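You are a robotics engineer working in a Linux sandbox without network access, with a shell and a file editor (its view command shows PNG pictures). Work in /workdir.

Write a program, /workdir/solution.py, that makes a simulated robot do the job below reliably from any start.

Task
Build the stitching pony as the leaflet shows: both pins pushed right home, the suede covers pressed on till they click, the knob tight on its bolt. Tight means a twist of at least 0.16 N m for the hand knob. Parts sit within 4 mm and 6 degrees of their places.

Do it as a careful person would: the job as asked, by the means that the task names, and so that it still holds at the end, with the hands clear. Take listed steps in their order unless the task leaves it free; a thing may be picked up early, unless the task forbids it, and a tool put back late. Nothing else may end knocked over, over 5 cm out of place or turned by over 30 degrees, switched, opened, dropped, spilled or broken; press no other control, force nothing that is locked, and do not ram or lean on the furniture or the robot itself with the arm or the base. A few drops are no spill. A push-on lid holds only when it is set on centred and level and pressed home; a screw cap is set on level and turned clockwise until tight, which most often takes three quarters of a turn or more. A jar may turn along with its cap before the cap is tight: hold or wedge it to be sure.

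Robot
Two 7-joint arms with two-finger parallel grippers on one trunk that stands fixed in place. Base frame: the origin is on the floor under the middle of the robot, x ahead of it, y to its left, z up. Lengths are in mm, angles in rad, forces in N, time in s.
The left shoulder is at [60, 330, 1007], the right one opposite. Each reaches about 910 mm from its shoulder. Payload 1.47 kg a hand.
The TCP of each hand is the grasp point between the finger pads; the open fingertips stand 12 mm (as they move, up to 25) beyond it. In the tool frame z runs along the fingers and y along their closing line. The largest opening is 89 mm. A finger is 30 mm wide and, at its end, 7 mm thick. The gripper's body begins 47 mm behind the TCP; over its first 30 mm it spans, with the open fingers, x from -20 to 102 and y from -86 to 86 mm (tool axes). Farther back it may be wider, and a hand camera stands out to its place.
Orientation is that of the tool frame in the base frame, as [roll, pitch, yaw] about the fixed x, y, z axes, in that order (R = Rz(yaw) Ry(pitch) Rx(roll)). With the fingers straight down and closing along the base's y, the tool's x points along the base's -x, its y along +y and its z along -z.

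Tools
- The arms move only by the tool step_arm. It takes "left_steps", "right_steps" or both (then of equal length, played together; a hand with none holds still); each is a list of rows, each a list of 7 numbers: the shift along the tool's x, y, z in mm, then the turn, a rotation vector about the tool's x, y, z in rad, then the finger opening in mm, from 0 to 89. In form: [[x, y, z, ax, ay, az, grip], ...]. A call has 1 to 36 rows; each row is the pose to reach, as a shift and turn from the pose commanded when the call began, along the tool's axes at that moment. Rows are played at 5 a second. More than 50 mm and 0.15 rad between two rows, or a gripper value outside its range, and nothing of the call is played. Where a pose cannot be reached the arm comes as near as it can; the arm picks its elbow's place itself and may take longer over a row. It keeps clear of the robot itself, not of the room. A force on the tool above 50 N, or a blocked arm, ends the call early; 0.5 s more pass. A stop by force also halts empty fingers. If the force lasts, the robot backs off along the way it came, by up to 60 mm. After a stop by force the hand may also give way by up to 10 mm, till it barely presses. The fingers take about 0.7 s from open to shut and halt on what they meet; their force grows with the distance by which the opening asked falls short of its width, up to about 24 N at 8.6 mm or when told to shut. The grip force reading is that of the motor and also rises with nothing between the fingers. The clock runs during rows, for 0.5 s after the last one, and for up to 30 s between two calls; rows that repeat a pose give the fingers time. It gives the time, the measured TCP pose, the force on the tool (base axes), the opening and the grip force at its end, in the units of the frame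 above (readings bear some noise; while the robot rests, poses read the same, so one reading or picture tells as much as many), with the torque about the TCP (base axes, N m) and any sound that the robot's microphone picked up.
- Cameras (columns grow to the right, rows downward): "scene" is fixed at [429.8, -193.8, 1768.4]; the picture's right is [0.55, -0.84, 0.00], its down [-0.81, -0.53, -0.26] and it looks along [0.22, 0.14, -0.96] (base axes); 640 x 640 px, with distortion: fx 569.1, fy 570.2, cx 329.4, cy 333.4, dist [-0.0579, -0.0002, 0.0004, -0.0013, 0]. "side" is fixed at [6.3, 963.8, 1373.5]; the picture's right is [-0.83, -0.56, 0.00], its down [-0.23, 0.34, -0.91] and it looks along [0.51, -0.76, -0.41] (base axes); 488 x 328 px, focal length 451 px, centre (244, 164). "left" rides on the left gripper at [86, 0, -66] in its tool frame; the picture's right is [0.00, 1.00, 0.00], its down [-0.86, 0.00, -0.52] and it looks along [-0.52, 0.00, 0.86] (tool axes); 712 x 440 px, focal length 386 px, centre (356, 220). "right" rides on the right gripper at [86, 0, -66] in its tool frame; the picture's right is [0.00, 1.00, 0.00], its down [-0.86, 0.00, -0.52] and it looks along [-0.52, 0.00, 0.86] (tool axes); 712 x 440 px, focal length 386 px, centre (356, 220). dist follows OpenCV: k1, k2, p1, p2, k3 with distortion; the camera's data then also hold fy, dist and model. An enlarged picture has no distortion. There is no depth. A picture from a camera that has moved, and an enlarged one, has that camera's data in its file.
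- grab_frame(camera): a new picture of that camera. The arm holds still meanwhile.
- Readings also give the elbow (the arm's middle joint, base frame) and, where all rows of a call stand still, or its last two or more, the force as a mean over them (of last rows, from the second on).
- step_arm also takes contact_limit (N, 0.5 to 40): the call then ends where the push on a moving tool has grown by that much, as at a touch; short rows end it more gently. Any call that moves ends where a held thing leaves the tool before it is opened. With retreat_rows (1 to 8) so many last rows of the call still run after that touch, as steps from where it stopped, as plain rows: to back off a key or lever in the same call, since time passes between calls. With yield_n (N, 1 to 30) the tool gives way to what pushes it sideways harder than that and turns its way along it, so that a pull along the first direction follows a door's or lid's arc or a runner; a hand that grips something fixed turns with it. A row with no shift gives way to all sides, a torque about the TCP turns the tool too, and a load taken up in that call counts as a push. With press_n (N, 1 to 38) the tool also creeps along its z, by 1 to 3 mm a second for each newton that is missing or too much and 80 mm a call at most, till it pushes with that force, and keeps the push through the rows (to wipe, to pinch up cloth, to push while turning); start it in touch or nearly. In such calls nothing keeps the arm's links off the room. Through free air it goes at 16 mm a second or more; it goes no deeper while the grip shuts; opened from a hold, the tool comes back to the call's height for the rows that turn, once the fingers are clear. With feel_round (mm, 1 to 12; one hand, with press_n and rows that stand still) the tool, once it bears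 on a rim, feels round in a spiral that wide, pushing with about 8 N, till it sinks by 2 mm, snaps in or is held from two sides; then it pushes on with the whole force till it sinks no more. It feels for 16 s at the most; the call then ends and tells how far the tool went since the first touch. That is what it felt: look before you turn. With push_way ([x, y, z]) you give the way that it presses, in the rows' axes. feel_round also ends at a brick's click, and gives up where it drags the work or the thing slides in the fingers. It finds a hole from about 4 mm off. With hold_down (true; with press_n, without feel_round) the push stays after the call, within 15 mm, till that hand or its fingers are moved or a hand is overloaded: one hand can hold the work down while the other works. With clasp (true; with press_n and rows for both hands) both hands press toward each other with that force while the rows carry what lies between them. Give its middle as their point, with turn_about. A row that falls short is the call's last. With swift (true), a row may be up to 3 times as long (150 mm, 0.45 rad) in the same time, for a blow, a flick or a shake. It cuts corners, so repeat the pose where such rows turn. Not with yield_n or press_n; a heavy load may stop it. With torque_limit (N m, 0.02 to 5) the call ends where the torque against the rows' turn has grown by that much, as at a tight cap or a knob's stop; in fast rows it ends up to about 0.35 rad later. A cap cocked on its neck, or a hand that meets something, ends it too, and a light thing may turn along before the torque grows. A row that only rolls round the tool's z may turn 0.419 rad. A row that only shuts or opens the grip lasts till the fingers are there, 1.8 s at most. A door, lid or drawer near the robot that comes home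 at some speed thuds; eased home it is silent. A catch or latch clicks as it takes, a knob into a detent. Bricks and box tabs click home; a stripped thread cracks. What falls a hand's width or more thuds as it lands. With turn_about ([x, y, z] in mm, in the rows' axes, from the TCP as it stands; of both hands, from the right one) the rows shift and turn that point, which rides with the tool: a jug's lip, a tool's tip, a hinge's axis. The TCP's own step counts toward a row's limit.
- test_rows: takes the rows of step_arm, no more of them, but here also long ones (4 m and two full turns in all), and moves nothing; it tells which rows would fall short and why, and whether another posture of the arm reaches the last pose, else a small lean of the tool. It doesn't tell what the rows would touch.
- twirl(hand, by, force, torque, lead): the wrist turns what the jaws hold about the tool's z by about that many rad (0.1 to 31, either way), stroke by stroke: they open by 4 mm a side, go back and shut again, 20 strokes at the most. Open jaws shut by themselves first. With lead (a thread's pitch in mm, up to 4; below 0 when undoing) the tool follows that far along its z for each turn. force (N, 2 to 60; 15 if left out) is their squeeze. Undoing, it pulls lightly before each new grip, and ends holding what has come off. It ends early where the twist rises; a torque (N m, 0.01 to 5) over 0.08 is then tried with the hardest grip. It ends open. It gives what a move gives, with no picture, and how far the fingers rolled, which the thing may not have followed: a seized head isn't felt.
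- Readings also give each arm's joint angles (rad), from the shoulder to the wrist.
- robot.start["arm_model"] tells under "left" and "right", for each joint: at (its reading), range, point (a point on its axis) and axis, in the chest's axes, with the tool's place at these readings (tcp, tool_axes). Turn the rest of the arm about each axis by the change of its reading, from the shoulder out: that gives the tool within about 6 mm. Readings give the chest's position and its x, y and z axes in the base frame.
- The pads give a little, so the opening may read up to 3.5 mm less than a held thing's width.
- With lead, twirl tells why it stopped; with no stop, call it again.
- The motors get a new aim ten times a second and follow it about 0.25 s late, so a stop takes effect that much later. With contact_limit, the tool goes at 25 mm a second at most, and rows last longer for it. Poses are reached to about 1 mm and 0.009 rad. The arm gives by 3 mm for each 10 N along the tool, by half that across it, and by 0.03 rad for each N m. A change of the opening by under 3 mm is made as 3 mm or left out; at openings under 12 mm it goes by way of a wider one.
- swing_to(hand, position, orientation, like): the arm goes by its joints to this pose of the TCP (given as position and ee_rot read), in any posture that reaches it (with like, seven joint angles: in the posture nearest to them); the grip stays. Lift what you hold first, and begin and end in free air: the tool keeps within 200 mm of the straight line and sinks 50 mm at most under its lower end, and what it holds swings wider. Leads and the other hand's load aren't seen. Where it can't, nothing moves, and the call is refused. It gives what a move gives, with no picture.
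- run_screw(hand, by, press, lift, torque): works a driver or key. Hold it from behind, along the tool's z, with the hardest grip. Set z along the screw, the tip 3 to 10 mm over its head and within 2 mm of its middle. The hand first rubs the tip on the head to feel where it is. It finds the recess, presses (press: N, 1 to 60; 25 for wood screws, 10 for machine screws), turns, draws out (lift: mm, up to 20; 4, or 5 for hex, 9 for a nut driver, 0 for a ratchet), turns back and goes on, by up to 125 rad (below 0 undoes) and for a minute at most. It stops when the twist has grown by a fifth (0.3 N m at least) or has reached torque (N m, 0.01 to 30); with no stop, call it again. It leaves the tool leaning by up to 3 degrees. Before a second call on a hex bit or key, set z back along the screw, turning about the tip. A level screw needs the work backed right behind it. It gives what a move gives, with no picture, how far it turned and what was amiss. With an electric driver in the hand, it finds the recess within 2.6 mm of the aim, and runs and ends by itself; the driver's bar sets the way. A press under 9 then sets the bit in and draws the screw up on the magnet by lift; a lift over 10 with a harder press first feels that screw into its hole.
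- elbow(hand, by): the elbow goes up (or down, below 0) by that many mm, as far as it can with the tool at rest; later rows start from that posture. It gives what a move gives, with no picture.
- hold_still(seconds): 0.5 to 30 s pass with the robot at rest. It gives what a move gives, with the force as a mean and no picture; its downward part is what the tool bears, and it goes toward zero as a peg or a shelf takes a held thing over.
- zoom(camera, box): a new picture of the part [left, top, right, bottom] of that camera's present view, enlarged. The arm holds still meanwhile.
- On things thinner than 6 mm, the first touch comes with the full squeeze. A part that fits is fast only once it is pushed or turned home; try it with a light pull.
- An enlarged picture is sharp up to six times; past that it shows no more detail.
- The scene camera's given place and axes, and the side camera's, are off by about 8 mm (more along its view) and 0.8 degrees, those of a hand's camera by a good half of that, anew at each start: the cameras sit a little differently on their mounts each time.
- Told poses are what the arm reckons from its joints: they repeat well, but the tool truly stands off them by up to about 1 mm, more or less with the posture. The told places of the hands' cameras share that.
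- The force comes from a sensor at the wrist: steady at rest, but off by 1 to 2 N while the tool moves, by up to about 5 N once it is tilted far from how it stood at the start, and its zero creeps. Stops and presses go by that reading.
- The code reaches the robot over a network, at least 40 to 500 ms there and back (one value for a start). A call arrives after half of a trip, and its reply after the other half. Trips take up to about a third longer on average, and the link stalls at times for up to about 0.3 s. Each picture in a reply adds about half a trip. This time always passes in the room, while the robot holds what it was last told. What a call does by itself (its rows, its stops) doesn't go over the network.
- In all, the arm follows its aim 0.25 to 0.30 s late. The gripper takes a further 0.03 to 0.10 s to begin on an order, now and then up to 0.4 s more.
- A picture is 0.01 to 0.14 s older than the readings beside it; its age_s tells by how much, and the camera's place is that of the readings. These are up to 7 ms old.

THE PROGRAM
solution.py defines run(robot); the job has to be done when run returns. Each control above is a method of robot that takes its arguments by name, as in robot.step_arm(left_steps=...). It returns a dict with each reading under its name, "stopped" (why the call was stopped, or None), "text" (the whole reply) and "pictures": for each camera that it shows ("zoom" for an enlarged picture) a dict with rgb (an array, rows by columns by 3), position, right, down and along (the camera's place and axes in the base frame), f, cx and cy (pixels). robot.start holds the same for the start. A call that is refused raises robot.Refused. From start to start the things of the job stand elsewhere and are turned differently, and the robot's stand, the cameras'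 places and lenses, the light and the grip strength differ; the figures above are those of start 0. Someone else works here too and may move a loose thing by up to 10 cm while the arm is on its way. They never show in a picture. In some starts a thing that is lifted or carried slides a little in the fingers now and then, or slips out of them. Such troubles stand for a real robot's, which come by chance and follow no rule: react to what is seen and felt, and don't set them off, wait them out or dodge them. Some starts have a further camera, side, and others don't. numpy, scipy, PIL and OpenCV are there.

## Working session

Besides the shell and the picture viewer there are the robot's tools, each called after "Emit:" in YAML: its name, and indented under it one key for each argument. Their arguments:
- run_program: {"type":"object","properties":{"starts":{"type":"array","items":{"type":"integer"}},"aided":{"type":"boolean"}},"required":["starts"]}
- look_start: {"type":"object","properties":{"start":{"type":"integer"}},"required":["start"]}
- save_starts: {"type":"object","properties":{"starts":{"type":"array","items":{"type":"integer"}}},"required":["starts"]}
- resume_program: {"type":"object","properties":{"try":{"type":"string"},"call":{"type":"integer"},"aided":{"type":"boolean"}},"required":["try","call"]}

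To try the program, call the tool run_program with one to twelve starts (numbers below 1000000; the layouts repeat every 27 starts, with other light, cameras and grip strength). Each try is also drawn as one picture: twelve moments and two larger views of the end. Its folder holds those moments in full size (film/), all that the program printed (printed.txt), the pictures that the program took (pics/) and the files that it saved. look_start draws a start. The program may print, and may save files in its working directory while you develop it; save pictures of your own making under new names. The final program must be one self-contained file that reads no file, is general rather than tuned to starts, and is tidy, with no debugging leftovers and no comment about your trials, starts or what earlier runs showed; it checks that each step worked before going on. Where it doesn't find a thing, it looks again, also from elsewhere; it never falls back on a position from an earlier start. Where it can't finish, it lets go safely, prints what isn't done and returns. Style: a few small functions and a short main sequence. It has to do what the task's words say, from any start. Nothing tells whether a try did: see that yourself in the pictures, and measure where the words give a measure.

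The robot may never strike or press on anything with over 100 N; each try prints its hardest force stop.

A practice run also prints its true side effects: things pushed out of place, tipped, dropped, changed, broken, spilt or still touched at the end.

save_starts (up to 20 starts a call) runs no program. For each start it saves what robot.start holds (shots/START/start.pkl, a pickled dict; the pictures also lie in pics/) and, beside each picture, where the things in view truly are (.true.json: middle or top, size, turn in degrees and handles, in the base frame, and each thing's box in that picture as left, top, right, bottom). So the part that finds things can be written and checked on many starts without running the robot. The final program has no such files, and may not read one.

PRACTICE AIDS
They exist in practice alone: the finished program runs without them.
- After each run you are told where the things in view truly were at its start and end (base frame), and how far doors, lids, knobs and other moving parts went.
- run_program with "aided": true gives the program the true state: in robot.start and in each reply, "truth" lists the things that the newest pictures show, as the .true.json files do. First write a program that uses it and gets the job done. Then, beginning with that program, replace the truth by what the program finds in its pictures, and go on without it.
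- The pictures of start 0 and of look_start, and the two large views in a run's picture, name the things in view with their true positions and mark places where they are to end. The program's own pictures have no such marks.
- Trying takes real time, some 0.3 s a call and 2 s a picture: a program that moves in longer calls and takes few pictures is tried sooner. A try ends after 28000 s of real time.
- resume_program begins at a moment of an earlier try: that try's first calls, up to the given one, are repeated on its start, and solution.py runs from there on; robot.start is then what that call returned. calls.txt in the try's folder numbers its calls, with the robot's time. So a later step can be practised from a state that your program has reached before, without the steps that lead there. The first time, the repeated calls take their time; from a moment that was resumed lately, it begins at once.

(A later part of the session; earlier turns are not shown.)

```bash
cd /workdir; cat src/e_*.py src/f_*.py
```

```text
# ---------------------------------------------------------------- the arms' kinematics

UPPER, FORE, WRIST = np.array([52.5, 0, 293]), np.array([-77.5, 0, 342.5]), np.array([-76, 0, 246.8])
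FLANGE = np.diag([-1.0, -1.0, 1.0])
CAMERA = frame([-0.5173, 0, 0.8558], Y, [86, 0, -66])


def about_z(angle):
    c, s, o = np.cos(angle), np.sin(angle), np.zeros_like(angle)
    return np.stack([c, -s, o, s, c, o, o, o, o + 1], -1).reshape(np.shape(angle) + (3, 3))


def about_y(angle):
    c, s, o = np.cos(angle), np.sin(angle), np.zeros_like(angle)
    return np.stack([c, o, s, o, o + 1, o, -s, o, c], -1).reshape(np.shape(angle) + (3, 3))


class Chain:
    RADII = np.array([62, 62, 65, 65, 55, 52, 48, 48, 48, 48, 48, 48, 50, 48, 46, 44], float)

    def __init__(self, model, chest):
        self.shoulder = np.add(model["point"][0], chest)
        self.low, self.high = np.array(model["range"]).T
        self.signs = np.where(np.arange(7) % 2, 1, np.sign(model["axis"][0][2]))
        joints = self.inverse(frame(-Z, X, self.shoulder + (220, np.sign(self.shoulder[1]) * 115, 70)))
        self.rest = joints[self.awkwardness(joints, self.forward(joints)[1]).argmin()]

    def forward(self, joints):
        """The tool's poses, and the centres of the balls that cover the links."""
        q = np.moveaxis(joints * self.signs, -1, 0)
        upper = about_z(q[0]) @ about_y(q[1]) @ about_z(q[2])
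        fore = upper @ about_y(q[3])
        hand = fore @ about_z(q[4]) @ about_y(q[5])
        elbow = self.shoulder + upper @ UPPER
        wrist = elbow + fore @ FORE
        tools = np.tile(np.eye(4), q[0].shape + (1, 1))
        tools[..., :3, :3], tools[..., :3, 3] = hand @ about_z(q[6]) @ FLANGE, wrist + hand @ WRIST
        balls = [self.shoulder + upper @ (0, 0, z) for z in (90, 190)]
        balls += [elbow + upper @ (0, 30 * s, 0) for s in SIDES] + [elbow + fore @ (-77.5, 0, z) for z in (70, 150)]
        balls += [wrist + hand @ (0, y * s, 0) - fore @ (0, 0, z) for s in SIDES for y, z in ((25, 130), (45, 65), (45, 0))]
        balls += [wrist + hand @ p for p in ((0, 0, 0), (-40, 0, 10), (-76, 0, 0), (-76, 0, 45))]
        return tools, np.stack(balls, -2)

    def inverse(self, T):
        """All postures that give the tool this pose, on a grid over the last joint."""
        q7 = np.linspace(-2.9, 2.9, 160)
        hand = T[:3, :3] @ FLANGE @ about_z(-q7)
        wrist = T[:3, 3] - self.shoulder - hand @ WRIST
        cos = ((wrist**2).sum(1) - UPPER @ UPPER - FORE @ FORE) / (2 * norm(UPPER) * norm(FORE))
        q4 = np.arccos(unit(UPPER) @ unit(FORE)) + np.arccos(np.clip(cos, -1, 1))
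        x, y, z = np.einsum("nij,ni->jn", hand, wrist)
        rise = (about_y(-q4) @ UPPER + FORE)[:, 2] / np.hypot(x, z)
        found = []
        for s, t in itertools.product(SIDES, SIDES):
            q6 = s * np.arccos(np.clip(rise, -1, 1)) - np.arctan2(x, z)
            q5 = np.pi - np.arctan2(y, np.cos(q6) * x + np.sin(q6) * z)
            R = hand @ about_y(-q6) @ about_z(-q5) @ about_y(-q4)
            q1, q3 = np.arctan2(t * R[:, 1, 2], t * R[:, 0, 2]), np.arctan2(t * R[:, 2, 1], -t * R[:, 2, 0])
            q = np.c_[q1, t * np.arccos(np.clip(R[:, 2, 2], -1, 1)), q3, q4, q5, q6, q7]
            found.append(q[(np.abs(cos) < 1) & (np.abs(rise) < 1)])
        joints = (np.vstack(found) * self.signs + np.pi) % (2 * np.pi) - np.pi
        return joints[self.allows(joints)]

    def allows(self, joints):
        within = ((joints > self.low + 0.12) & (joints < self.high - 0.12)).all(1)
        return within & (np.abs(joints[:, 0]) < 2) & (joints[:, 3] > 0.55) & (np.abs(joints[:, 5] - 0.5) < 1.8)

    def strain(self, tools):
        """A quick price for tool poses near the end of the reach or pointing upward; infinite beyond it."""
        z = tools[..., :3, 2]
        axis = tools[..., :3, 3] - WRIST[2] * z - self.shoulder
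        along = (axis * z).sum(-1)
        span = np.hypot(along, norm(axis - along[..., None] * z, axis=-1) + WRIST[0])
        price = np.maximum(span - 610, 0) / 20 + np.maximum(z[..., 2] + 0.3, 0) * 2 + np.maximum(-z[..., 0], 0)
        return np.where((span < 644) & (z[..., 2] < 0.3), price, np.inf)

    def awkwardness(self, joints, balls):
        limits = np.maximum(0.55 - np.minimum(joints - self.low, self.high - joints), 0).sum(-1)
        wrist = np.maximum(np.abs(joints[..., 5] - 0.6) - 1.3, 0)
        low_elbow = np.maximum(self.shoulder[2] + 90 - balls[..., 2:4, 2].mean(-1), 0)
        twist = (joints[..., ::2] ** 2 * (0.1, 0.2, 0.04, 0.04)).sum(-1)
        return 3 * limits + 2 * wrist + 3 * np.maximum(0.85 - joints[..., 3], 0) + low_elbow / 120 + twist


# ---------------------------------------------------------------- the arms

class Trouble(Exception):
    """A step didn't work."""


class Cell:
    """The robot's last readings and what is known of the things on the table."""

    def __init__(self, robot):
        self.robot, self.state, self.things = robot, dict(robot.start), []
        self.left, self.right = self.arms = Arm(self, "left"), Arm(self, "right")
        self.left.other, self.right.other = self.right, self.left
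        self.scene, self.random = View(robot.start["pictures"]["scene"], lens()), np.random.default_rng(0)

    def call(self, control, **arguments):
        try:
            reply = getattr(self.robot, control)(**arguments)
        except self.robot.Refused as refusal:
            raise Trouble(f"{control} was refused: {refusal}") from None
        self.state.update(reply)
        return reply

    def known(self, *but):
        return [thing for thing in self.things if thing.sure and thing not in but]

    def loose(self, *kinds):
        return [thing for thing in self.things if thing.kind in kinds and thing.place is None]

    def built(self, *kinds):
        return [thing for thing in self.things if thing.kind in kinds and thing.place is not None]

    def riders(self, thing):
        return self.built(*RESTS) if thing.kind == "base" else []

    def looks_of(self, thing):
        """A copy of the thing to look for, in one piece with what is built on it, and the other things that may hide it."""
        riders = self.riders(thing)
        return Thing(thing.kind, thing.T, self.pony if riders else None), self.known(thing, *riders)

    def add(self, part, place):
        """Note that a part is built."""
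        part.place = place
        parts = [(inv(self.base.T) @ thing.T, thing.shape) for thing in self.built("base", *RESTS)]
        self.pony = Shape([apply(T, hull.points) for T, shape in parts for hull in shape.hulls],
                          [(apply(T, loop), T[:3, :3] @ normal) for T, shape in parts for loop, normal in shape.marks])

    def move(self, thing, T):
        """Note a thing's new pose; what is built on it goes with it."""
        for rider in self.riders(thing):
            rider.T = T @ inv(thing.T) @ rider.T
        thing.T = T

    def picture(self, middle, radius):
        """What the fixed camera sees round a point."""
        pixel, depth = self.scene.project(middle)
        half = radius * self.scene.f / depth
        corners = np.clip([pixel - half, pixel + half], 0, self.scene.levels[0].shape[1::-1])
        picture = self.call("zoom", camera="scene", box=corners.astype(int).ravel().tolist())["pictures"]["zoom"]
        return View(picture, self.scene.lens, self.left.body() + self.right.body())


class Arm:
    def __init__(self, cell, name):
        self.cell, self.name, self.lens = cell, name, lens()
        self.chain = Chain(cell.state["arm_model"][name], cell.state["chest position"])
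        self.grip, self.load, self.hold, self.span, self.claim = 89.0, None, None, None, []
        self.T = self.aim = self.reading()
        self.mount = inv(self.T) @ View(cell.state["pictures"][name], self.lens).told

    def read(self, key):
        return np.array(self.cell.state[f"{self.name}_{key}"])

    def reading(self):
        return pose(Rotation.from_euler("xyz", self.read("ee_rot")).as_matrix(), self.read("position"))

    @property
    def joints(self):
        return self.read("joint angles")

    @property
    def width(self):
        return int(np.clip(self.read("width").round(), 0, 89))

    def body(self):
        balls = Balls(self.chain.forward(self.joints)[1], Chain.RADII)
        return [Thing("arm", np.eye(4), balls), Thing("palm", self.T, palm(self.width)), Thing("fingers", self.T, fingers(self.width))]

    def reserve(self, *poses):
        """Keep the other arm out of the room that this one needs to go to these poses."""
        self.claim = [part.at(shift(T[:3, 3] - self.T[:3, 3]) @ part.T) for T in poses for part in self.body()]

    def obstacles(self, *but):
        return self.cell.known(self.load, *but) + self.other.body() + self.other.claim

    def carry(self, thing):
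        self.load, self.hold = thing, thing and inv(self.T) @ thing.T

    def settle(self, T):
        """Note where the tool is, and with it the load, unless that has slipped out."""
        self.T = T
        if self.load:
            self.load.T = T @ self.hold
            if self.width < max(self.span - 6, self.span / 2):
                lost, self.load, self.span = self.load, None, None
                lost.sure = False
                raise Trouble(f"the {lost.kind} slipped out of the {self.name} hand")

    def step(self, poses, **options):
        """Play the poses in one call. Gives the reason if that ended early."""
        start, end = self.aim, poses[-1]
        rows = [[*D[:3, 3].tolist(), *rotvec(D).tolist(), self.grip] for D in inv(start) @ poses]
        reply = self.cell.call("step_arm", **{self.name + "_steps": rows}, **options)
        T, way, stopped = self.reading(), end[:3, 3] - start[:3, 3], reply["stopped"]
        if stopped and "row's line" in stopped:
            self.aim = blend(start, end, (T[:3, 3] - start[:3, 3]) @ way / (way @ way + 1e-9))
        elif stopped or "press_n" in options or norm(T[:3, 3] - end[:3, 3]) > 6 or norm(rotvec(inv(T) @ end)) > 0.05:
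            self.aim, stopped = T, stopped or "out of reach" in reply["text"] and "a pose was out of reach"
        elif end is not start:
            self.aim = blend(end, T, 0.3)
        if self.load and "snap" in reply["text"]:
            self.load.fast = True
        self.settle(T)
        return stopped

    def play(self, poses, **options):
        for chunk in np.array_split(poses, (len(poses) + 35) // 36):
            if stopped := self.step(chunk, **options):
                return stopped

    def line(self, T, pace=35, **options):
        """Move straight to the pose, by so many mm a row."""
        D = inv(self.aim) @ T
        count = int(max(norm(D[:3, 3]) / pace, norm(rotvec(D)) / 0.12)) + 1
        return self.play([blend(self.aim, T, (k + 1) / count) for k in range(count)], **options)

    def open(self, width):
        if width != self.grip:
            self.grip = float(width)
            self.step([self.aim])

    def posture(self, poses, obstacles):
        """The price and joint angles of the best posture at the first pose from which the other poses can follow."""
        prices, later = np.zeros(1), None
        for T in poses[::-1]:
            joints = self.chain.inverse(T)[::2]
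            if not len(joints):
                return np.inf, None
            balls = self.chain.forward(joints)[1]
            room = (gap(balls, obstacles, 110) - Chain.RADII).min(1)
            own = self.chain.awkwardness(joints, balls) + np.where(room > 4, np.maximum(40 - room, 0) / 15, np.inf)
            prices = own / len(poses) + (0 if later is None else (prices + 2 * cdist(joints, later, "chebyshev") ** 2).min(1))
            later = joints
        best = (prices + 0.08 * np.abs(later - self.joints).sum(1)).argmin()
        return prices[best], later[best]

    def room(self, tools, obstacles):
        """The least gap between the hand or its load and the obstacles, at each of these poses."""
        points = hand_points(self.width, 14)
        if self.load:
            points = np.r_[points, apply(self.hold, self.load.shape.spread(10))]
        return gap(carry(tools, points), obstacles).min(1)

    def clearance(self, joints, obstacles):
        tools, balls = self.chain.forward(joints)
        return np.minimum(self.room(tools, obstacles), (gap(balls, obstacles, 100) - Chain.RADII).min(1))

    def route(self, goal):
        """Postures that lead to the goal with room to spare all the way."""
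        start, obstacles = self.joints, self.obstacles()
        ends = self.clearance(np.array([start, goal]), obstacles)

        @functools.cache
        def free(a, b, room):
            joints = np.linspace(nodes[a], nodes[b], int(np.abs(nodes[b] - nodes[a]).max() / 0.04) + 4)
            away = np.array([np.abs(joints - end).max(1) for end in (start, goal)])
            needed = np.minimum((ends[:, None] - 2 + 1.3 * room * away).min(0), room)
            return all((self.clearance(joints[k::4], obstacles) >= needed[k::4]).all() for k in (2, 0, 1, 3))

        nodes, blocked = [start, goal, self.chain.rest], collections.defaultdict(list)
        for end, lift in itertools.product((start, goal, (start + goal) / 2), ((0, 0, 50), (-20, 0, 120), (-90, 0, 220))):
            found = self.chain.inverse(shift(lift) @ self.chain.forward(end)[0])
            nodes += list(found[np.argsort(norm(found - end, axis=1))[:1]])
        for spread, room in ((0.2, 22), (0.3, 22), (0.45, 22), (0.6, 22), (0.3, 12), (0.8, 12), (0.8, 12)):
            lengths = cdist(nodes, nodes) + 0.3
            for _ in range(60):
                for a, b in blocked[room]:
                    lengths[a, b] = lengths[b, a] = np.inf
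                route, before = [0], dijkstra(lengths, indices=1, return_predecessors=True)[1]
                while before[route[-1]] >= 0:
                    route.append(before[route[-1]])
                if route[-1] != 1:
                    break
                bad = next((edge for edge in zip(route, route[1:]) if not free(*edge, room)), None)
                if not bad:
                    return [nodes[k] for k in route]
                blocked[room].append(bad)
            random = self.cell.random
            more = start + random.random((40, 1)) * (goal - start) + random.normal(0, spread, (40, 7))
            more = more[self.chain.allows(more)]
            nodes += list(more[self.clearance(more, obstacles) >= 30][:12]) if len(more) else []
        raise Trouble(f"the {self.name} arm finds no free way")

    def follow(self, route):
        """Lead the tool along the way that these postures give it."""
        rows = []
        for a, b in zip(route, route[1:]):
            tools = self.chain.forward(np.linspace(a, b, 200))[0]
            turns = np.arccos(np.clip((np.einsum("nij,nij->n", tools[1:, :3, :3], tools[:-1, :3, :3]) - 1) / 2, -1, 1))
            lengths = np.maximum(norm(np.diff(tools[:, :3, 3], axis=0), axis=1) / 44, turns / 0.125)
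            lengths = np.cumsum(np.maximum(lengths, np.abs(b - a).max() / 199 / 0.18))
            rows += list(tools[np.searchsorted(lengths, np.linspace(0, lengths[-1], int(lengths[-1]) + 2))])
        if stopped := self.play(rows):
            raise Trouble(f"the {self.name} arm was stopped: {stopped}")

    def swing(self, goal):
        self.follow(self.route(goal))

    def go(self, *poses, but=()):
        """Travel to the first pose, in a posture that also suits the others."""
        price, joints = self.posture(poses, self.obstacles(*but))
        if price == np.inf:
            raise Trouble(f"a pose is beyond the {self.name} arm")
        self.swing(joints)

    @property
    def parked(self):
        return norm(self.T[:3, 3] - self.chain.forward(self.chain.rest)[0][:3, 3]) < 30

    def park(self):
        if not self.parked:
            self.swing(self.chain.rest)

    def back_off(self):
        """Move a little way up or back, to where there is the most room."""
        ways = unit([Z, Z - 0.9 * self.T[:3, 2], -self.T[:3, 2]])
        way = max(ways, key=lambda way: self.room([shift(k * way) @ self.T for k in (4, 8, 15, 25, 50)], self.obstacles()).sum())
        self.line(shift(50 * way) @ self.aim, 5, contact_limit=15)

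    def picture(self):
        view = View(self.cell.call("grab_frame", camera=self.name)["pictures"][self.name], self.lens)
        self.settle(view.told @ inv(self.mount))
        view.blockers = self.body()[2:] + self.other.body()
        return view

    def look(self, target, distance, direction=Z):
        """Bring the camera to where it sees the target from about this distance and direction."""
        obstacles, options = self.obstacles(), []
        screens = [t for t in obstacles if t not in self.other.claim and gap(target, [t], table=False) > 5]
        sides = np.vstack([Z] + [ring(np.sin(a), np.cos(a), 16) for a in rad([15, 30, 45, 60, 75])])
        eyes = np.vstack([target + k * distance * sides for k in (1, 1.25, 1.6)])
        prices = 3 * norm(unit(eyes - target) - unit(direction), axis=1) + 2 * norm(eyes - target, axis=1) / distance
        prices += [5 * (not in_sight(target[None], eye, screens, 4)[0]) for eye in eyes]
        rolls = spins(12) @ turn(-0.15 * X) @ inv(CAMERA)
        tools = (np.array([frame(target - eye, X, eye) for eye in eyes])[:, None] @ rolls).reshape(-1, 4, 4)
        prices = np.repeat(prices, len(rolls)) + self.chain.strain(tools) + np.maximum(-tools[:, 2, 0], 0)
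        prices += 0.15 * (3 - np.einsum("nij,ij->n", tools[:, :3, :3], self.T[:3, :3]))
        prices[gap(carry(tools, hand_points(self.width, 24)), obstacles).min(1) < 28] = np.inf
        for k in np.argsort(prices)[:300]:
            if len(options) < 14 and prices[k] < np.inf:
                price, joints = self.posture([tools[k]], obstacles)
                if price < np.inf:
                    options.append((price + prices[k] + 0.3 * norm(joints - self.joints), joints))
        if not options:
            raise Trouble(f"the {self.name} camera finds no view")
        self.swing(min(options, key=lambda option: option[0])[1])
        return self.picture()
```

```bash
cd /workdir; cat src/c_*.py src/d_*.py
```

```text
# ---------------------------------------------------------------- fitting shapes to pictures

def lens():
    return Thing("lens", np.eye(4), Balls(np.zeros((1, 3)), np.zeros(1)))


class View:
    """A picture without distortion. Its lens is a Thing whose pose corrects the camera's told place."""

    def __init__(self, picture, lens, blockers=()):
        self.f, self.lens, self.blockers = picture["f"], lens, list(blockers)
        self.centre, self.colours = np.array([picture["cx"], picture["cy"]]) - 0.5, {}
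        axes = np.c_[picture["right"], picture["down"], picture["along"]]
        self.told = pose(Rotation.from_matrix(axes).as_matrix(), picture["position"])
        self.levels = [cv2.GaussianBlur(np.array(picture["rgb"], np.uint8), (0, 0), 0.7)]
        for _ in range(3):
            self.levels.append(cv2.pyrDown(self.levels[-1]))

    @property
    def T(self):
        return self.told @ self.lens.T

    @property
    def eye(self):
        return self.T[:3, 3]

    def project(self, points):
        local = apply(inv(self.T), points)
        return self.f * local[..., :2] / np.maximum(local[..., 2:], 1) + self.centre, local[..., 2]

    def rays(self, pixels):
        flat = (np.asarray(pixels) - self.centre) / self.f
        return unit(np.concatenate([flat, np.ones_like(flat[..., :1])], -1)) @ self.T[:3, :3].T

    def covers(self, pixels, border=0):
        height, width = self.levels[0].shape[:2]
        u, v = pixels[..., 0], pixels[..., 1]
        return (u > border) & (v > border) & (u < width - 1 - border) & (v < height - 1 - border)


def in_sight(points, eye, things, margin=1.0):
    """Which points no thing hides from the eye."""
    seen, centre = np.ones(len(points), bool), points.mean(0)
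    spread, sight = norm(points - centre, axis=1).max(), centre - eye
    for thing in things:
        nearest = eye + sight * np.clip((thing.middle - eye) @ sight / (sight @ sight), 0, 1)
        if norm(thing.middle - nearest) < thing.shape.radius + spread + margin:
            seen &= ~thing.hides(points, eye, margin)
    return seen


def edge_offsets(view, pixels, tangents, reach):
    """How far (px) across each pixel's tangent the likeliest edge lies, and how sure that is."""
    level = int(np.clip(np.log2(reach / 6), 0, 3))
    scale, normals = 2**level, tangents[:, ::-1] * [1, -1]
    count = int(2 * reach / scale) + 3
    steps = np.arange(-count, count + 1) / 2
    lines = pixels[:, None] / scale + steps[:, None] * normals[:, None]
    profile = np.mean([cv2.remap(view.levels[level], (lines + k * tangents[:, None]).astype(np.float32), None,
                                 cv2.INTER_CUBIC, borderMode=cv2.BORDER_REPLICATE) for k in (-1.5, 0, 1.5)], axis=0)
    slope = norm((profile[:, 2:] - profile[:, :-2]) / (profile.mean(1, keepdims=True) + 25), axis=2)
    before, here, after, steps = slope[:, :-2], slope[:, 1:-1], slope[:, 2:], steps[2:-2]
    merit = ((here >= after) & (here > before)) * np.sqrt(here) * np.exp(-(steps * scale / reach) ** 2)
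    best = np.arange(len(pixels)), merit.argmax(1)
    a, b, c = before[best], here[best], after[best]
    offsets = steps[best[1]] + np.clip((a - c) / np.minimum(a - 2 * b + c, -1e-6), -1, 1) / 4
    return offsets * scale, np.clip((b - 0.02) / 0.06, 0, 1) * (merit[best] > 0)


def match_edges(view, thing, reach, others):
    """For the thing's edges in sight: point, direction across, offset (mm), sureness and pixel size (mm)."""
    pixel, depth = view.project(thing.middle)
    if depth < 20 or not view.covers(pixel, -view.f * thing.shape.radius / depth):
        return None
    edges = thing.shape.outline(apply(inv(thing.T), view.eye))
    points = apply(thing.T, edges[:, :3])
    pixels, depth = view.project(points)
    keep = view.covers(pixels, 4) & (depth > 20)
    if keep.sum() > 2:
        keep &= in_sight(points, view.eye, [other for other in (*others, *view.blockers) if other is not thing])
    if keep.sum() < 3:
        return None
    points, pixels, size = points[keep], pixels[keep], depth[keep] / view.f
    tangents = unit(view.project(points + 0.1 * edges[keep, 3:6] @ thing.T[:3, :3].T)[0] - pixels)
    offsets, sure = edge_offsets(view, pixels, tangents, max(2.5, reach / np.median(size)))
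    normals = tangents[:, ::-1] * [1, -1]
    across = np.c_[normals, -((pixels - view.centre) * normals).sum(1) / view.f] @ view.T[:3, :3].T
    return points, across, offsets * size, sure, size


def trust(turns, shifts, T=np.eye(4), lever=(0, 0, 0)):
    """The weight of a pose known to these standard deviations along the axes of T, at this lever from the thing's middle."""
    A = np.kron(np.eye(2), T[:3, :3].T)
    A[3:, :3] = T[:3, :3].T @ np.cross(np.eye(3), lever).T
    return A.T @ np.diag(np.r_[np.ones(3) * turns, np.ones(3) * shifts] ** -2.0) @ A


def moved(thing, start):
    return np.r_[rotvec(thing.T @ inv(start.T)), thing.middle - start.middle]


LOOSE = trust(0.15, 10)
LEVEL = trust((0.001, 0.001, 0.2), (10, 10, 0.7))
MOUNT = trust(0.015, 8)


def fit(free, views, reaches, others=()):
    """Move the free things and lenses, given with their trust, until their edges lie on the pictures' edges."""
    slots = {thing: slice(6 * k, 6 * k + 6) for k, thing in enumerate(free)}
    starts, prior = {thing: thing.at(thing.T) for thing in free}, block_diag(*free.values())
    bodies = [thing for thing in free if thing.kind != "lens"]
    for reach in reaches:
        rows = [np.zeros((1, len(prior) + 2))]
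        for view, thing in itertools.product(views, bodies):
            if found := match_edges(view, thing, reach, [*others, *bodies]):
                points, across, offsets, sure, size = found
                row, R = np.zeros((len(points), len(prior))), view.told[:3, :3]
                row[:, slots[thing]] = np.c_[np.cross(points - thing.middle, across), across]
                if view.lens in free:
                    row[:, slots[view.lens]] = -np.c_[np.cross(points - view.eye, across) @ R, across @ R]
                rows.append(np.c_[row, offsets, 0.1 * sure / (0.2**2 + size**2)])
        rows = np.vstack(rows)
        J, offsets, weights = rows[:, :-2], rows[:, -2], rows[:, -1]
        pull, step = prior @ np.concatenate([moved(*pair) for pair in starts.items()]), np.zeros(len(prior))
        for share in (1, 0.6, 0.4, 0.25, 0.25):
            JW = J.T * (weights / (1 + ((offsets - J @ step) / (reach * share)) ** 2) ** 2)
            step = np.linalg.solve(JW @ J + prior, JW @ offsets - pull)
        for thing, slot in slots.items():
            thing.T = shift(step[slot][3:]) @ turn(step[slot][:3], thing.middle) @ thing.T


def confirmed(thing, views, others):
    """For each of the thing's edge samples in sight, how well the pictures confirm it, from 0 to 1."""
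    marks = [np.zeros(5)]
    for view in views:
        if found := match_edges(view, thing, 1.2, others):
            _, _, offsets, sure, size = found
            marks.append(sure * np.exp(-((offsets / (0.6 + size)) ** 2)))
    return np.concatenate(marks)


Match = collections.namedtuple("Match", "thing share evidence")


def best_fit(guesses, views, weight, reaches, others, expected=None):
    """Fit each guess at a thing. Gives the one with the most evidence, and the share of its edges that is confirmed."""
    matches = []
    for guess in guesses:
        fit({guess: weight}, views, reaches, others)
        marks, surprise = confirmed(guess, views, others), moved(guess, expected or guess)
        matches.append(Match(guess, marks.mean(), (marks - 0.45).sum() - surprise @ weight @ surprise))
    return max(matches, key=lambda match: match.evidence)


# ---------------------------------------------------------------- finding things

# Colours from shade to light, as log(red/green), log(green/blue) and log(green), all relative to the table's grey.
WOOD, BRASS = ((0.35, 0.55, -0.7), (0.19, 0.22, 0.35)), ((0.45, 1.28, -0.4), (0.32, 0.55, -0.33))
PALE = ((0.16, 0.28, 0.18), (0.12, 0.15, 0.45))
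COLOURS = {
    "table": ((0, 0, -0.5), (0, 0, 0.15)), "leaflet": ((0.08, 0.1, 0.2), (0.06, 0.05, 0.7)), "board": PALE, "jaw board": PALE, "parts board": PALE,
    "base": ((0.42, 0.35, -1.3), (0.16, 0, -0.05)), "spacer": WOOD, "jaw": WOOD, "pin": ((1.07, 0.21, -1.09), (0.6, -0.02, -0.37)),
    "cover": ((0.76, 1.06, -1.28), (0.6, 0.58, -0.24)), "bolt": ((0.12, 0.2, -0.62), (0.01, -0.04, 0.41)), "washer": BRASS,
    "knob": ((0.18, 0.29, -1.15), (0.01, -0.1, -0.47)), "post": BRASS, "wax": ((0.43, 1.12, -0.48), (0.24, 0.62, 0.41)),
    "reel": ((0.22, 0.43, -0.4), (0.09, 0.13, 0.49))}

# Which of its own directions points up when a part is at rest.
RESTS = {"spacer": (Z, -Z, X, Y), "jaw": (Z, X, -X, Y, -Y), "cover": (Z, -Z, X, Y), "pin": (X, X, X, Z), "bolt": (X, X, X, Z),
         "washer": (X, Z), "knob": (Z, Z, -Z, X), "post": (Z, X), "wax": (Z, Z, X), "reel": (Z, Z, X)}
SIGHTS = unit(np.vstack([Z, -Z] + [ring(np.sin(a), np.cos(a), round(16 * np.sin(a))) for a in rad(np.arange(1, 8) * 22.5)]))


def tint(rgb):
    r, g, b = np.moveaxis(np.log(rgb + np.float32(6)), -1, 0)
    return np.stack([r - g, g - b, g], -1)


def set_grey(views):
    """Tell the views' lens how the table's top looks through it: it is the bluest thing there."""
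    grid, found = box(np.arange(500, 900, 12), np.arange(-500, 500, 12), (TABLE,)), []
    for view in views:
        pixels, depth = view.project(grid)
        u, v = pixels[view.covers(pixels) & (depth > 0)].astype(int).T
        found.append(tint(view.levels[0][v, u]))
    found = np.vstack(found)
    warmth = found[:, :2].sum(1)
    views[0].lens.grey = np.median(found[warmth < np.percentile(warmth, 10) + 0.06], axis=0)


def colour_map(view, kind):
    """How likely each pixel of the half-size picture shows this kind of thing."""
    if not view.colours:
        scale = np.array([0.03, 0.06, 0.2], np.float32)
        tints = (tint(view.levels[1]) - view.lens.grey.astype(np.float32)) / scale
        for colour in set(COLOURS.values()):
            a, b = np.array(colour, np.float32) / scale
            along = np.clip((tints - a) @ (b - a) / ((b - a) @ (b - a)), 0, 1)[..., None]
            view.colours[colour] = (1 + ((tints - a - along * (b - a)) ** 2).sum(-1) / 4) ** -3
        total = sum(view.colours.values()) + 0.01
        view.colours = {colour: (255 * odds / total).astype(np.uint8) for colour, odds in view.colours.items()}
    return view.colours[COLOURS[kind]]


def grain(image):
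    """The picture's edges as vectors of twice their gradient's angle, at most 1 long."""
    gx, gy = (cv2.Sobel(image, cv2.CV_32F, k, 1 - k) / (8 * (image + np.float32(25))) for k in (1, 0))
    edges = np.dstack([(gx**2 - gy**2).sum(2), (2 * gx * gy).sum(2)])
    return edges / (norm(edges, axis=2, keepdims=True) + 0.06**2)


@functools.cache
def sketches(kind):
    """Per line of sight: 32 edge points, their tangents and 16 points in the coloured part, in homogeneous columns."""
    shape = SHAPES[kind]
    skin = shape.skin[shape.skin[:, 2] < 0] if kind == "pin" else shape.skin
    inner = 0.85 * skin[np.random.default_rng(0).choice(len(skin), 16)] + 0.15 * skin.mean(0)
    table = []
    for sight in SIGHTS:
        edges = shape.outline(shape.middle + 600 * sight)
        edges = edges[np.linspace(0, len(edges) - 1, 32).astype(int)]
        table.append(np.c_[np.r_[edges[:, 3:6], edges[:, :3], inner], np.arange(80) >= 32].T)
    return np.array(table, np.float32)


def unexplained(view, known):
    """A half-size mask that is 0 where the picture shows a hand or a known thing that others don't lie on."""
    mask = np.ones(view.levels[1].shape[:2], np.float32)
    for thing in (*known, *view.blockers):
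        if thing.kind in (*RESTS, "leaflet", "fingers"):
            for hull in thing.shape.hulls:
                pixels, depth = view.project(apply(thing.T, hull.points))
                if depth.min() > 10:
                    cv2.fillConvexPoly(mask, cv2.convexHull((pixels / 2).round().astype(np.int32)), 0)
    return mask


class Clues:
    """What the views show of the colour and the edges of a kind of thing, where no known thing explains it."""

    def __init__(self, kind, views, known, near):
        self.kind, self.shape, self.views, self.known = kind, SHAPES[kind], views, known
        self.sizes = [norm(view.eye - near) / view.f for view in views]
        self.masks, self.colours = [unexplained(view, known) for view in views], []
        for view, size, mask in zip(views, self.sizes, self.masks):
            colour = colour_map(view, kind) * mask / 255
            self.colours.append(mask * (colour - 0.7 * cv2.blur(colour, (int(1.3 * self.shape.radius / size),) * 2)))

    def focus(self, blur):
        """Take the edges from pictures whose pixels are about this wide (mm)."""
        self.edges = []
        for view, size, mask in zip(self.views, self.sizes, self.masks):
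            level = int(np.clip(np.log2(blur / size) + 0.5, 1, 3))
            edges = grain(view.levels[level])
            mask = cv2.resize(cv2.erode(mask, None), edges.shape[1::-1], interpolation=cv2.INTER_AREA)
            self.edges.append((2**level, np.dstack([edges * mask[..., None], mask])))

    def likeness(self, poses):
        total, count = np.zeros(len(poses)), np.ones(len(poses))
        for view, (scale, edges), colour in zip(self.views, self.edges, self.colours):
            M = (inv(view.T) @ poses)[:, :3].astype(np.float32)
            middle = M @ np.r_[self.shape.middle, 1]
            size = view.f / np.maximum(middle[:, 2:], 1)
            seen = view.covers(size * middle[:, :2] + view.centre, -0.5 * size[:, 0] * self.shape.radius) & (middle[:, 2] > 50)
            if seen.any():
                local = M[seen] @ sketches(self.kind)[(np.einsum("nij,ni->nj", M[seen, :, :3], middle[seen]) @ SIGHTS.T).argmin(1)]
                flat = local[:, :2, 32:] / np.maximum(local[:, 2:, 32:], 1)
                du, dv = np.moveaxis(local[:, :2, :32] - flat[..., :32] * local[:, 2:, :32], 1, 0)
                u, v = np.moveaxis(np.float32(view.f) * flat + view.centre[:, None].astype(np.float32), 1, 0)
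                cos, sin, shown = cv2.split(cv2.remap(edges, u[:, :32] / scale, v[:, :32] / scale, cv2.INTER_LINEAR))
                total[seen] += ((cos * (dv**2 - du**2) - 2 * sin * du * dv) / (du**2 + dv**2 + 1e-6)).mean(1)
                total[seen] += cv2.remap(colour, u[:, 32:] / 2, v[:, 32:] / 2, cv2.INTER_LINEAR).mean(1)
                count[seen] += 0.3 + 0.7 * shown.mean(1)
        return total / count

    def best(self, poses, count, apart):
        """The best poses that stay out of the known things, without those that put the shape nearly where a better one does."""
        scores = self.likeness(poses)
        order = np.argsort(-scores)[:20 * count]
        clash = (gap(carry(poses[order], sketches(self.kind)[0, :3, 64:].T), self.known, 1, False) < -0.3).mean(1)
        poses = poses[order[np.argsort(clash - scores[order])]]
        axes = poses[:, :3, :3] * (self.shape.high - self.shape.low) / 2
        marks = np.c_[carry(poses, np.array([self.shape.middle, self.shape.skin.mean(0)])).reshape(-1, 6),
                      (axes @ np.swapaxes(axes, 1, 2)).reshape(-1, 9) / self.shape.radius / 2]
        chosen, free = [], np.ones(len(poses), bool)
        while free.any() and len(chosen) < count:
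            chosen.append(free.argmax())
            free &= norm(marks - marks[chosen[-1]], axis=1) > apart
        return poses[chosen]

    def spots(self, area, count, random):
        """Random points low over the area, mostly where the views agree on the colour."""
        step = 5 if self.kind in RESTS else 15
        grid = np.stack(np.meshgrid(*(np.arange(*span, step) for span in area), TABLE + np.array([8, 20, 35])), -1)
        grid, votes, seen = grid.reshape(len(grid), -1, 3), 0, 1
        for view, colour in zip(self.views, self.colours):
            pixels = view.project(grid)[0]
            votes, seen = votes + cv2.remap(colour, (pixels / 2).astype(np.float32), None, cv2.INTER_LINEAR), seen + view.covers(pixels)
        odds = (np.maximum(votes / seen, 0).ravel() + 0.02) ** 2
        return grid.reshape(-1, 3)[random.choice(len(odds), count, p=odds / odds.sum())] + random.uniform(-step / 2, step / 2, (count, 3))


def lowest(shape, poses):
    return (poses[:, 2, :3] @ shape.corners.T).min(1) + poses[:, 2, 3]


def rest_poses(kind):
    return np.array([inv(frame(up, X + Y + Z)) for up in RESTS.get(kind, (Z,))])


def guesses(kind, spots, random):
    """Random poses in which this kind of thing covers the spots and rests on the table or a little above it."""
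    count, loose = len(spots), kind in RESTS
    spin, tilt = random.uniform(0, 2 * np.pi, (2, count)), loose * random.choice((0, 0.2), count) * random.normal(size=count)
    poses = np.tile(np.eye(4), (count, 1, 1))
    poses[:, :3, :3] = about_z(spin[0]) @ about_y(tilt) @ about_z(spin[1])
    poses = poses @ random.choice(rest_poses(kind), count)
    poses[:, :3, 3] = spots - np.einsum("nij,nj->ni", poses[:, :3, :3], random.choice(sketches(kind)[0, :3, 64:].T, count))
    poses[:, 2, 3] += TABLE - lowest(SHAPES[kind], poses) + loose * random.choice((0, 9, 9, 16), count)
    return poses


def jiggled(kind, poses, by, random):
    """For each pose itself and eleven others near it."""
    shape, poses = SHAPES[kind], np.repeat(poses, 12, axis=0)
    steps = random.normal(0, by, (len(poses), 6)) * random.choice((0, 0, 1, 2), (len(poses), 6))
    steps *= 1 if kind in RESTS else (0, 0, 1, 1, 1, 0)
    steps[::12] = 0
    middles = carry(poses, shape.middle[None])[:, 0]
    poses[:, :3, :3] = Rotation.from_rotvec(steps[:, :3] / shape.radius).as_matrix() @ poses[:, :3, :3]
    poses[:, :3, 3] = middles + steps[:, 3:] - poses[:, :3, :3] @ shape.middle
    poses[:, 2, 3] += np.maximum(TABLE - lowest(shape, poses), 0)
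    return poses


def candidates(kind, views, area, known, random):
    """A few likely poses for a thing of this kind in the area: random guesses that have climbed to where they look best."""
    clues = Clues(kind, views, known, np.r_[np.mean(area, axis=1), TABLE])
    poses = guesses(kind, clues.spots(area, 12000, random), random)
    for share, count in ((1, 120), (2, 40), (3, 12)):
        blur = clues.shape.radius**0.5 / share
        clues.focus(blur)
        poses = clues.best(poses, count, 2 * blur)
        for _ in range(10):
            tries = jiggled(kind, poses, 0.7 * blur, random)
            poses = tries[12 * np.arange(len(poses)) + clues.likeness(tries).reshape(-1, 12).argmax(1)]
    return clues.best(poses, 3, 4 * blur)


def lookalikes(thing):
    """The thing as it is, and turned or slid in the ways that leave its outline nearly the same."""
    turns = {"spacer": (X, X / 2, -X / 2), "jaw": (Z,), "cover": (X,), "knob": (X, Z / 6), "wax": (X,), "bolt": (Z / 4,),
             "base": (Z,), "board": (Z / 2,)}.get(thing.kind, ())
    slides = (-7, 7) if thing.kind in ("jaw", "pin", "bolt", "post") else ()
    centre = thing.shape.middle * (Z if thing.kind == "jaw" else 1)
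    return [thing.at(thing.T @ T) for T in [turn(np.pi * way, centre) for way in (0 * Z, *turns)] + [shift(by * Z) for by in slides]]


SURE = 0.6


def find(kind, views, area, known, random, hints=(), searches=2):
    """The likeliest thing of this kind, from the hints or else in the area, and the share of its edges that is confirmed."""
    weight, reaches = LOOSE if kind in RESTS else LEVEL, np.array([1, 0.6, 0.35, 0.2]) * SHAPES[kind].radius ** 0.5
    found, share, shape = list(hints), 0, hints[0].shape if hints else None
    for search in range(not hints, searches + 1):
        found += [Thing(kind, T, shape) for T in candidates(kind, views, area, known, random)] if search else []
        thing = best_fit(found, views, weight, reaches[:3], known).thing
        thing, share, _ = best_fit(lookalikes(thing), views, weight, reaches[kind != "board":], known)
        if kind in RESTS and 0.4 < share < 0.8:
            thing, share, _ = best_fit([thing.at(T) for T in jiggled(kind, thing.T[None], 4, random)], views, weight, reaches[1:], known)
        found = [thing]
        if share > SURE:
            break
    return found[0], share
```

```bash
cd /workdir; cat src/g_*.py src/h_*.py
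```

```text
# ---------------------------------------------------------------- choosing grasps

def spins(count, middle=None):
    turns = [turn(2 * np.pi * k / count * Z) for k in range(count)]
    return np.array(turns + ([] if middle is None else [T @ turn(np.pi * X, middle * Z) for T in turns]))


def across(degrees):
    return turn(rad(degrees) * Z)[:3, 0]


SYMMETRIES = {"base": spins(1), "spacer": spins(2), "jaw": spins(1), "pin": spins(18), "cover": spins(2), "bolt": spins(4),
              "washer": spins(18, 0), "knob": spins(6), "post": spins(12, 35), "wax": spins(18), "reel": spins(12, 23)}

# Where a part can be pinched: the point, the closing line, the width and a price.
PINCHES = {
    "base": [((x, 0, 46), Y, 75.5, abs(x) / 15) for x in (-30, 0, 30)] + [((0, s * 31.5, 48), Y, 12, 3) for s in SIDES]
            + [((s * 37.6, 0, 50), X, 12, 4) for s in SIDES],
    "spacer": [((0, 0, z), axis, width, 0) for z in (30, 46) for axis, width in ((Y, 50), (X, 30))] + [((0, 0, 28), Z, 56, 0)],
    "jaw": [((x, 0, z), Y, 50, abs(z - 105) / 50) for x, z in ((0, 65), (0, 90), (0, 115), (3, 140), (12, 160))]
           + [((0, y, 110), X, 16, 0.3) for y in (-15, 15)],
    "pin": [((0, 0, -11), Y, 18, 0), ((0, 0, 20), Y, 8, 1)],
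    "cover": [((0, 0, 15), Y, 54.5, 0), ((0, 0, 15), X, 14.5, 0.3), ((0, 0, 12), Z, 24.4, 0.3)],
    "bolt": [((0, 0, -5.5), across(a), 22, 0) for a in range(0, 90, 15)] + [((0, 0, 35), across(a), 8, 1) for a in (0, 30, 60)],
    "washer": [((0, 0, 0), Y, 27.4, 0), ((11, 0, 0), Z, 5.6, 1)],
    "knob": [((0, 0, 19), Y, 32.3, 0), ((0, 0, 19), X, 36, 2)],
    "post": [((0, 0, z), Y, 10, 0) for z in (40, 58)],
    "wax": [((0, 0, 19), Y, 35.8, 0), ((0, 0, 21.5), Y, 35.8, 0.5)],
    "reel": [((0, 0, z), Y, 37, 0) for z in (23, 35)],
}
DEPTHS = {3.8: 1.2, 9: 0.3, 16: 0}
PLAY = 13
HOVER = 60


def opening(width):
    return int(min(width + PLAY, 89))


@functools.cache
def grasps(kind):
    """The tool poses in the part's frame at which the hand can come in and shut on it, with their widths and prices."""
    shape, found = SHAPES[kind], []
    for (point, axis, width, price), angle, roll, depth, aside in itertools.product(
            PINCHES[kind], rad(np.arange(0, 360, 15)), spins(2), DEPTHS, (-12, -7, 0, 7, 12)):
        T = frame(axis, X if axis[2] else Z, point) @ turn(angle * Z) @ frame(X, -Y) @ roll @ shift(aside, 0, depth - fingertip(width))
        coming = carry([T, T @ shift(0, 0, -25), T @ shift(0, 0, -HOVER)], hand_points(opening(width), 8)).reshape(-1, 3)
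        if shape.distance(coming).min() > 2.5 and shape.distance(apply(T, hand_points(round(width) + 2, 8))).min() > 0.3:
            found.append((T, width, price + DEPTHS[depth] + abs(aside) / 15))
    return tuple(np.array(column) for column in zip(*found))


class Station:
    """One arm's grasps on a part at one pose, which the part reaches or leaves by way of the given shift."""

    def __init__(self, arm, thing, T, way, choice=None):
        self.arm, self.way, self.stroke, self.obstacles = arm, way, 0, arm.cell.known(thing) + arm.other.claim
        local, self.widths, self.merits = choice or grasps(thing.kind)
        self.tools = (T @ SYMMETRIES[thing.kind])[:, None] @ local
        heights = (self.tools[..., 2, :3] @ palm(50).spread(40).T).min(-1) + self.tools[..., 2, 3] - TABLE
        self.prices = np.where(heights > 0, arm.chain.strain(self.tools), np.inf)
        self.sifted, self.checked = np.zeros((2, *self.prices.shape), bool)

    def room(self, tools, width, step):
        points = hand_points(width, step) if step else fingertips(width)
        return gap(carry(tools, points), self.obstacles, 10).min(-1)

    def totals(self, other):
        return self.prices.min(0) + other.prices.min(0) + self.merits

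    def sift(self, other):
        """Of the grasps that might serve both stations, drop those where the hand clearly has no room here."""
        fresh = (self.totals(other) < np.inf) & ~self.sifted
        for step, width in itertools.product((60, 20, 0), np.unique(self.widths)):
            some = np.flatnonzero(fresh & (self.prices < np.inf) & (self.widths == width))
            for chunk in np.array_split(some, len(some) // 500 + 1) if len(some) else ():
                self.prices.flat[chunk[self.room(self.tools.reshape(-1, 4, 4)[chunk], opening(width), step) < 1.5]] = np.inf
        self.sifted |= fresh

    def path(self, tool):
        """The tool's poses on coming in empty, on turning to and fro if it has a stroke, and on leaving with the part."""
        turns = [tool @ turn(share * self.stroke * Z) for share in (0.5, 1, 0.5, 0) if self.stroke]
        return [tool @ shift(0, 0, -HOVER), tool, *turns, shift(self.way) @ tool]

    def best(self, grasp):
        """The price and tool pose of the cheapest way to use the grasp, after a closer look at it."""
        index = self.prices[:, grasp].argmin(), grasp
        if not self.checked[index] and self.prices[index] < np.inf:
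            self.checked[index], width = True, self.widths[grasp]
            hover, tool, *_, away = path = self.path(self.tools[index])
            room = min(self.room([blend(tool, hover, k) for k in (0, 0.15, 0.4, 1)], opening(width), 4).min(),
                       self.room([blend(tool, away, k) for k in (0, 0.2, 0.5, 1)], round(width), 4).min())
            swept = [T @ turn(angle * Z) for angle in np.arange(0, self.stroke + 0.1, 0.2) for T in (hover, tool)]
            wide = gap(carry([*swept, away], palm(opening(width)).skin), self.obstacles).min()
            tight = room < 1.5 or wide < 5
            self.prices[index] += np.inf if tight else 3 / room + 15 / wide + self.arm.posture(path, self.obstacles)[0]
        return self.prices[index], self.tools[index]


Plan = collections.namedtuple("Plan", "price arm width source start target end")


def cheapest(pairs):
    """The plan with the best grasp that serves both stations of one of the pairs, if there is any."""
    for a, b in pairs:
        a.sift(b)
        b.sift(a)
    best = None
    for count in range(300):
        a, b = min(pairs, key=lambda pair: pair[0].totals(pair[1]).min())
        grasp = a.totals(b).argmin()
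        if a.totals(b)[grasp] >= (best.price - 0.6 - count / 30 if best else np.inf):
            break
        price, start = a.best(grasp)
        more, end = b.best(grasp) if price < np.inf else (0, None)
        if price + more + a.merits[grasp] < (best.price if best else np.inf):
            best = Plan(price + more + a.merits[grasp], a.arm, a.widths[grasp], a, start, b, end)
    return best


# ---------------------------------------------------------------- looking at the table

WORKTOP = np.array([(330, 1000), (-750, 750)])
BOARDS = ("board", "jaw board", "parts board")
PARTS = ("jaw", "jaw", "spacer", "cover", "cover", "knob", "wax", "reel", "post", "washer", "pin", "pin", "bolt")


def around(point, radius):
    return point[:2, None] + (-radius, radius)


def boards(cell):
    """The two boards, the left one first."""
    return sorted(cell.loose(*BOARDS), key=lambda board: -board.middle[1])


def table_front(cell):
    """How near to the robot the table surely reaches, and its middle between the boards."""
    return min(apply(b.T, b.shape.corners)[:, 0].min() for b in boards(cell)), np.mean([b.middle[1] for b in boards(cell)])


def looks(arm, target, distance, directions):
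    """The views from as many of the directions as the arm can reach."""
    views = []
    if arm.other.span is None:
        arm.other.park()
    for direction in directions:
        with contextlib.suppress(Trouble):
            views.append(arm.look(target, distance, np.array(direction)))
    return views


def table_views(cell):
    for arm in cell.arms:
        arm.park()
    views = [cell.picture(thing.middle + 40 * X, 260) for thing in (*boards(cell), cell.base)]
    for arm, board, s in zip(cell.arms, boards(cell), SIDES):
        views += looks(arm, board.middle + (30, -30 * s, 20), 380, ((-0.9, 0.3 * s, 1), (0, 0.7 * s, 1), Z, (-0.3, -0.8 * s, 1)))
        views += looks(arm, cell.base.middle, 300, ((0, 0.2 * s, 1), (-0.9, 0, 1)))
    return views


def nearer_arm(cell, thing):
    return cell.left if thing.middle[1] > table_front(cell)[1] / 2 else cell.right


def high_views(cell, thing):
    arm, spot = nearer_arm(cell, thing), np.r_[thing.middle[:2], TABLE]
    for each in cell.arms:
        each.park()
    return [cell.picture(spot, 260), *looks(arm, spot, 360, ((-0.7, 0, 1), (0, 0.6, 1), (0, -0.6, 1)))]


def close_views(cell, thing):
    """Two views from different sides, one of them onto a face with holes."""
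    arm = nearer_arm(cell, thing)
    home = unit((arm.chain.shoulder - thing.middle) * (1, 1, 0))
    faces = [s * thing.T[:3, :3] @ normal for _, normal in thing.shape.marks for s in SIDES]
    face = max([face for face in faces if abs(face[2]) < 0.7] or [home], key=lambda face: face @ home)
    side = np.cross(Z, face)
    distance = np.clip(2.7 * thing.shape.radius, 150, 280)
    directions = np.array([face + Z, 0.6 * np.sign(side @ home + 1e-6) * side - 0.2 * face + Z])
    return looks(arm, thing.middle, distance, directions + cell.random.normal(0, 0.12, (2, 3)))


def rough_layout(cell):
    """Find the big things in the fixed camera's picture. Till the parts are known, the arms keep above them all."""
    cell.things = [Thing("clutter", np.eye(4), Shape([box(*WORKTOP, (TABLE, TABLE + 200))], step=500))]
    for arm in cell.arms:
        arm.park()
    views, found = [cell.picture(np.array([600, 0, TABLE]), 5000)], []
    set_grey(views)
    for kind in ("board", "board", "base", "leaflet"):
        found.append(find(kind, views, WORKTOP + [[200 * (kind == "leaflet")], [0]], found, cell.random, searches=1)[0])
    cell.things, cell.base = cell.things + found, found[2]
    cell.things.append(Thing("wall", shift(0, table_front(cell)[1] - 660, 0)))
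    return views


def calibrate(things, views, reaches):
    """Correct the cameras' places by things that lie level on the table."""
    fit({**dict.fromkeys(things, LEVEL), **{view.lens: MOUNT for view in views}}, views, reaches)


def exact_layout(cell, views):
    """Measure the big things, and tell the boards apart."""
    for each in {view.lens for view in views}:
        set_grey([view for view in views if view.lens is each])
    plain, (leaflet,) = boards(cell), cell.loose("leaflet")
    calibrate((*plain, cell.base), views, (25, 18, 12, 8, 5, 3))
    cell.base, found = find("base", views, WORKTOP, [], cell.random, [cell.base])[0], []
    for kind in ("parts board", "jaw board"):
        hints = [Thing(kind, b.T @ S) for b in plain for S in spins(4) if all(norm(b.middle - t.middle) > 100 for t in found)]
        found.append(find(kind, views[::2], WORKTOP, found, cell.random, hints)[0])
    calibrate((*found, cell.base), views, (4, 3, 2, 1.2, 1.2))
    leaflet = find("leaflet", views, WORKTOP + [[200], [0]], found, cell.random, [leaflet], 1)[0]
    cell.things = [cell.base, *found, leaflet, *cell.loose("wall")]


def survey(cell):
    exact_layout(cell, views := rough_layout(cell) + table_views(cell))
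    corners = np.vstack([apply(thing.T, thing.shape.corners) for thing in (cell.base, *boards(cell))])
    area = np.c_[corners.min(0) - 40, corners.max(0) + (140, 40, 0)][:2]
    for kind in PARTS:
        thing, share = find(kind, views[1:], area, cell.known(), cell.random)
        thing.sure = share > SURE
        cell.things.append(thing)
    for arm, s in zip(cell.arms[::-1], SIDES):
        views += looks(arm, cell.base.middle + 20 * Z, 150, ((-0.8, 0, 1), (0, -0.7 * s, 1), (0, 0.4 * s, 1)))
    calibrate((cell.base, *boards(cell)), views, (3, 2, 1.2, 1.2))
    return True


def locate(cell, thing):
    """Make sure where a thing is: from close by, else from higher up round its last place, else over the whole table."""
    def search(views, area, searches):
        copy, others = cell.looks_of(thing)
        return find(thing.kind, views, area, others, cell.random, [copy], searches)

    for scope in range(not thing.sure, 4):
        if scope:
            thing.sure = False
            found, share = search(high_views(cell, thing), around(thing.middle, 220), 3) if scope == 1 else search(table_views(cell), WORKTOP, 3)
            if share < 0.5:
                continue
            cell.move(thing, found.T)
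            thing.sure = True
        found, share = search(close_views(cell, thing), around(thing.middle, 60), 1)
        if share > SURE:
            return cell.move(thing, found.T)
    thing.sure = False
    raise Trouble(f"the {thing.kind} is nowhere to be seen")
```

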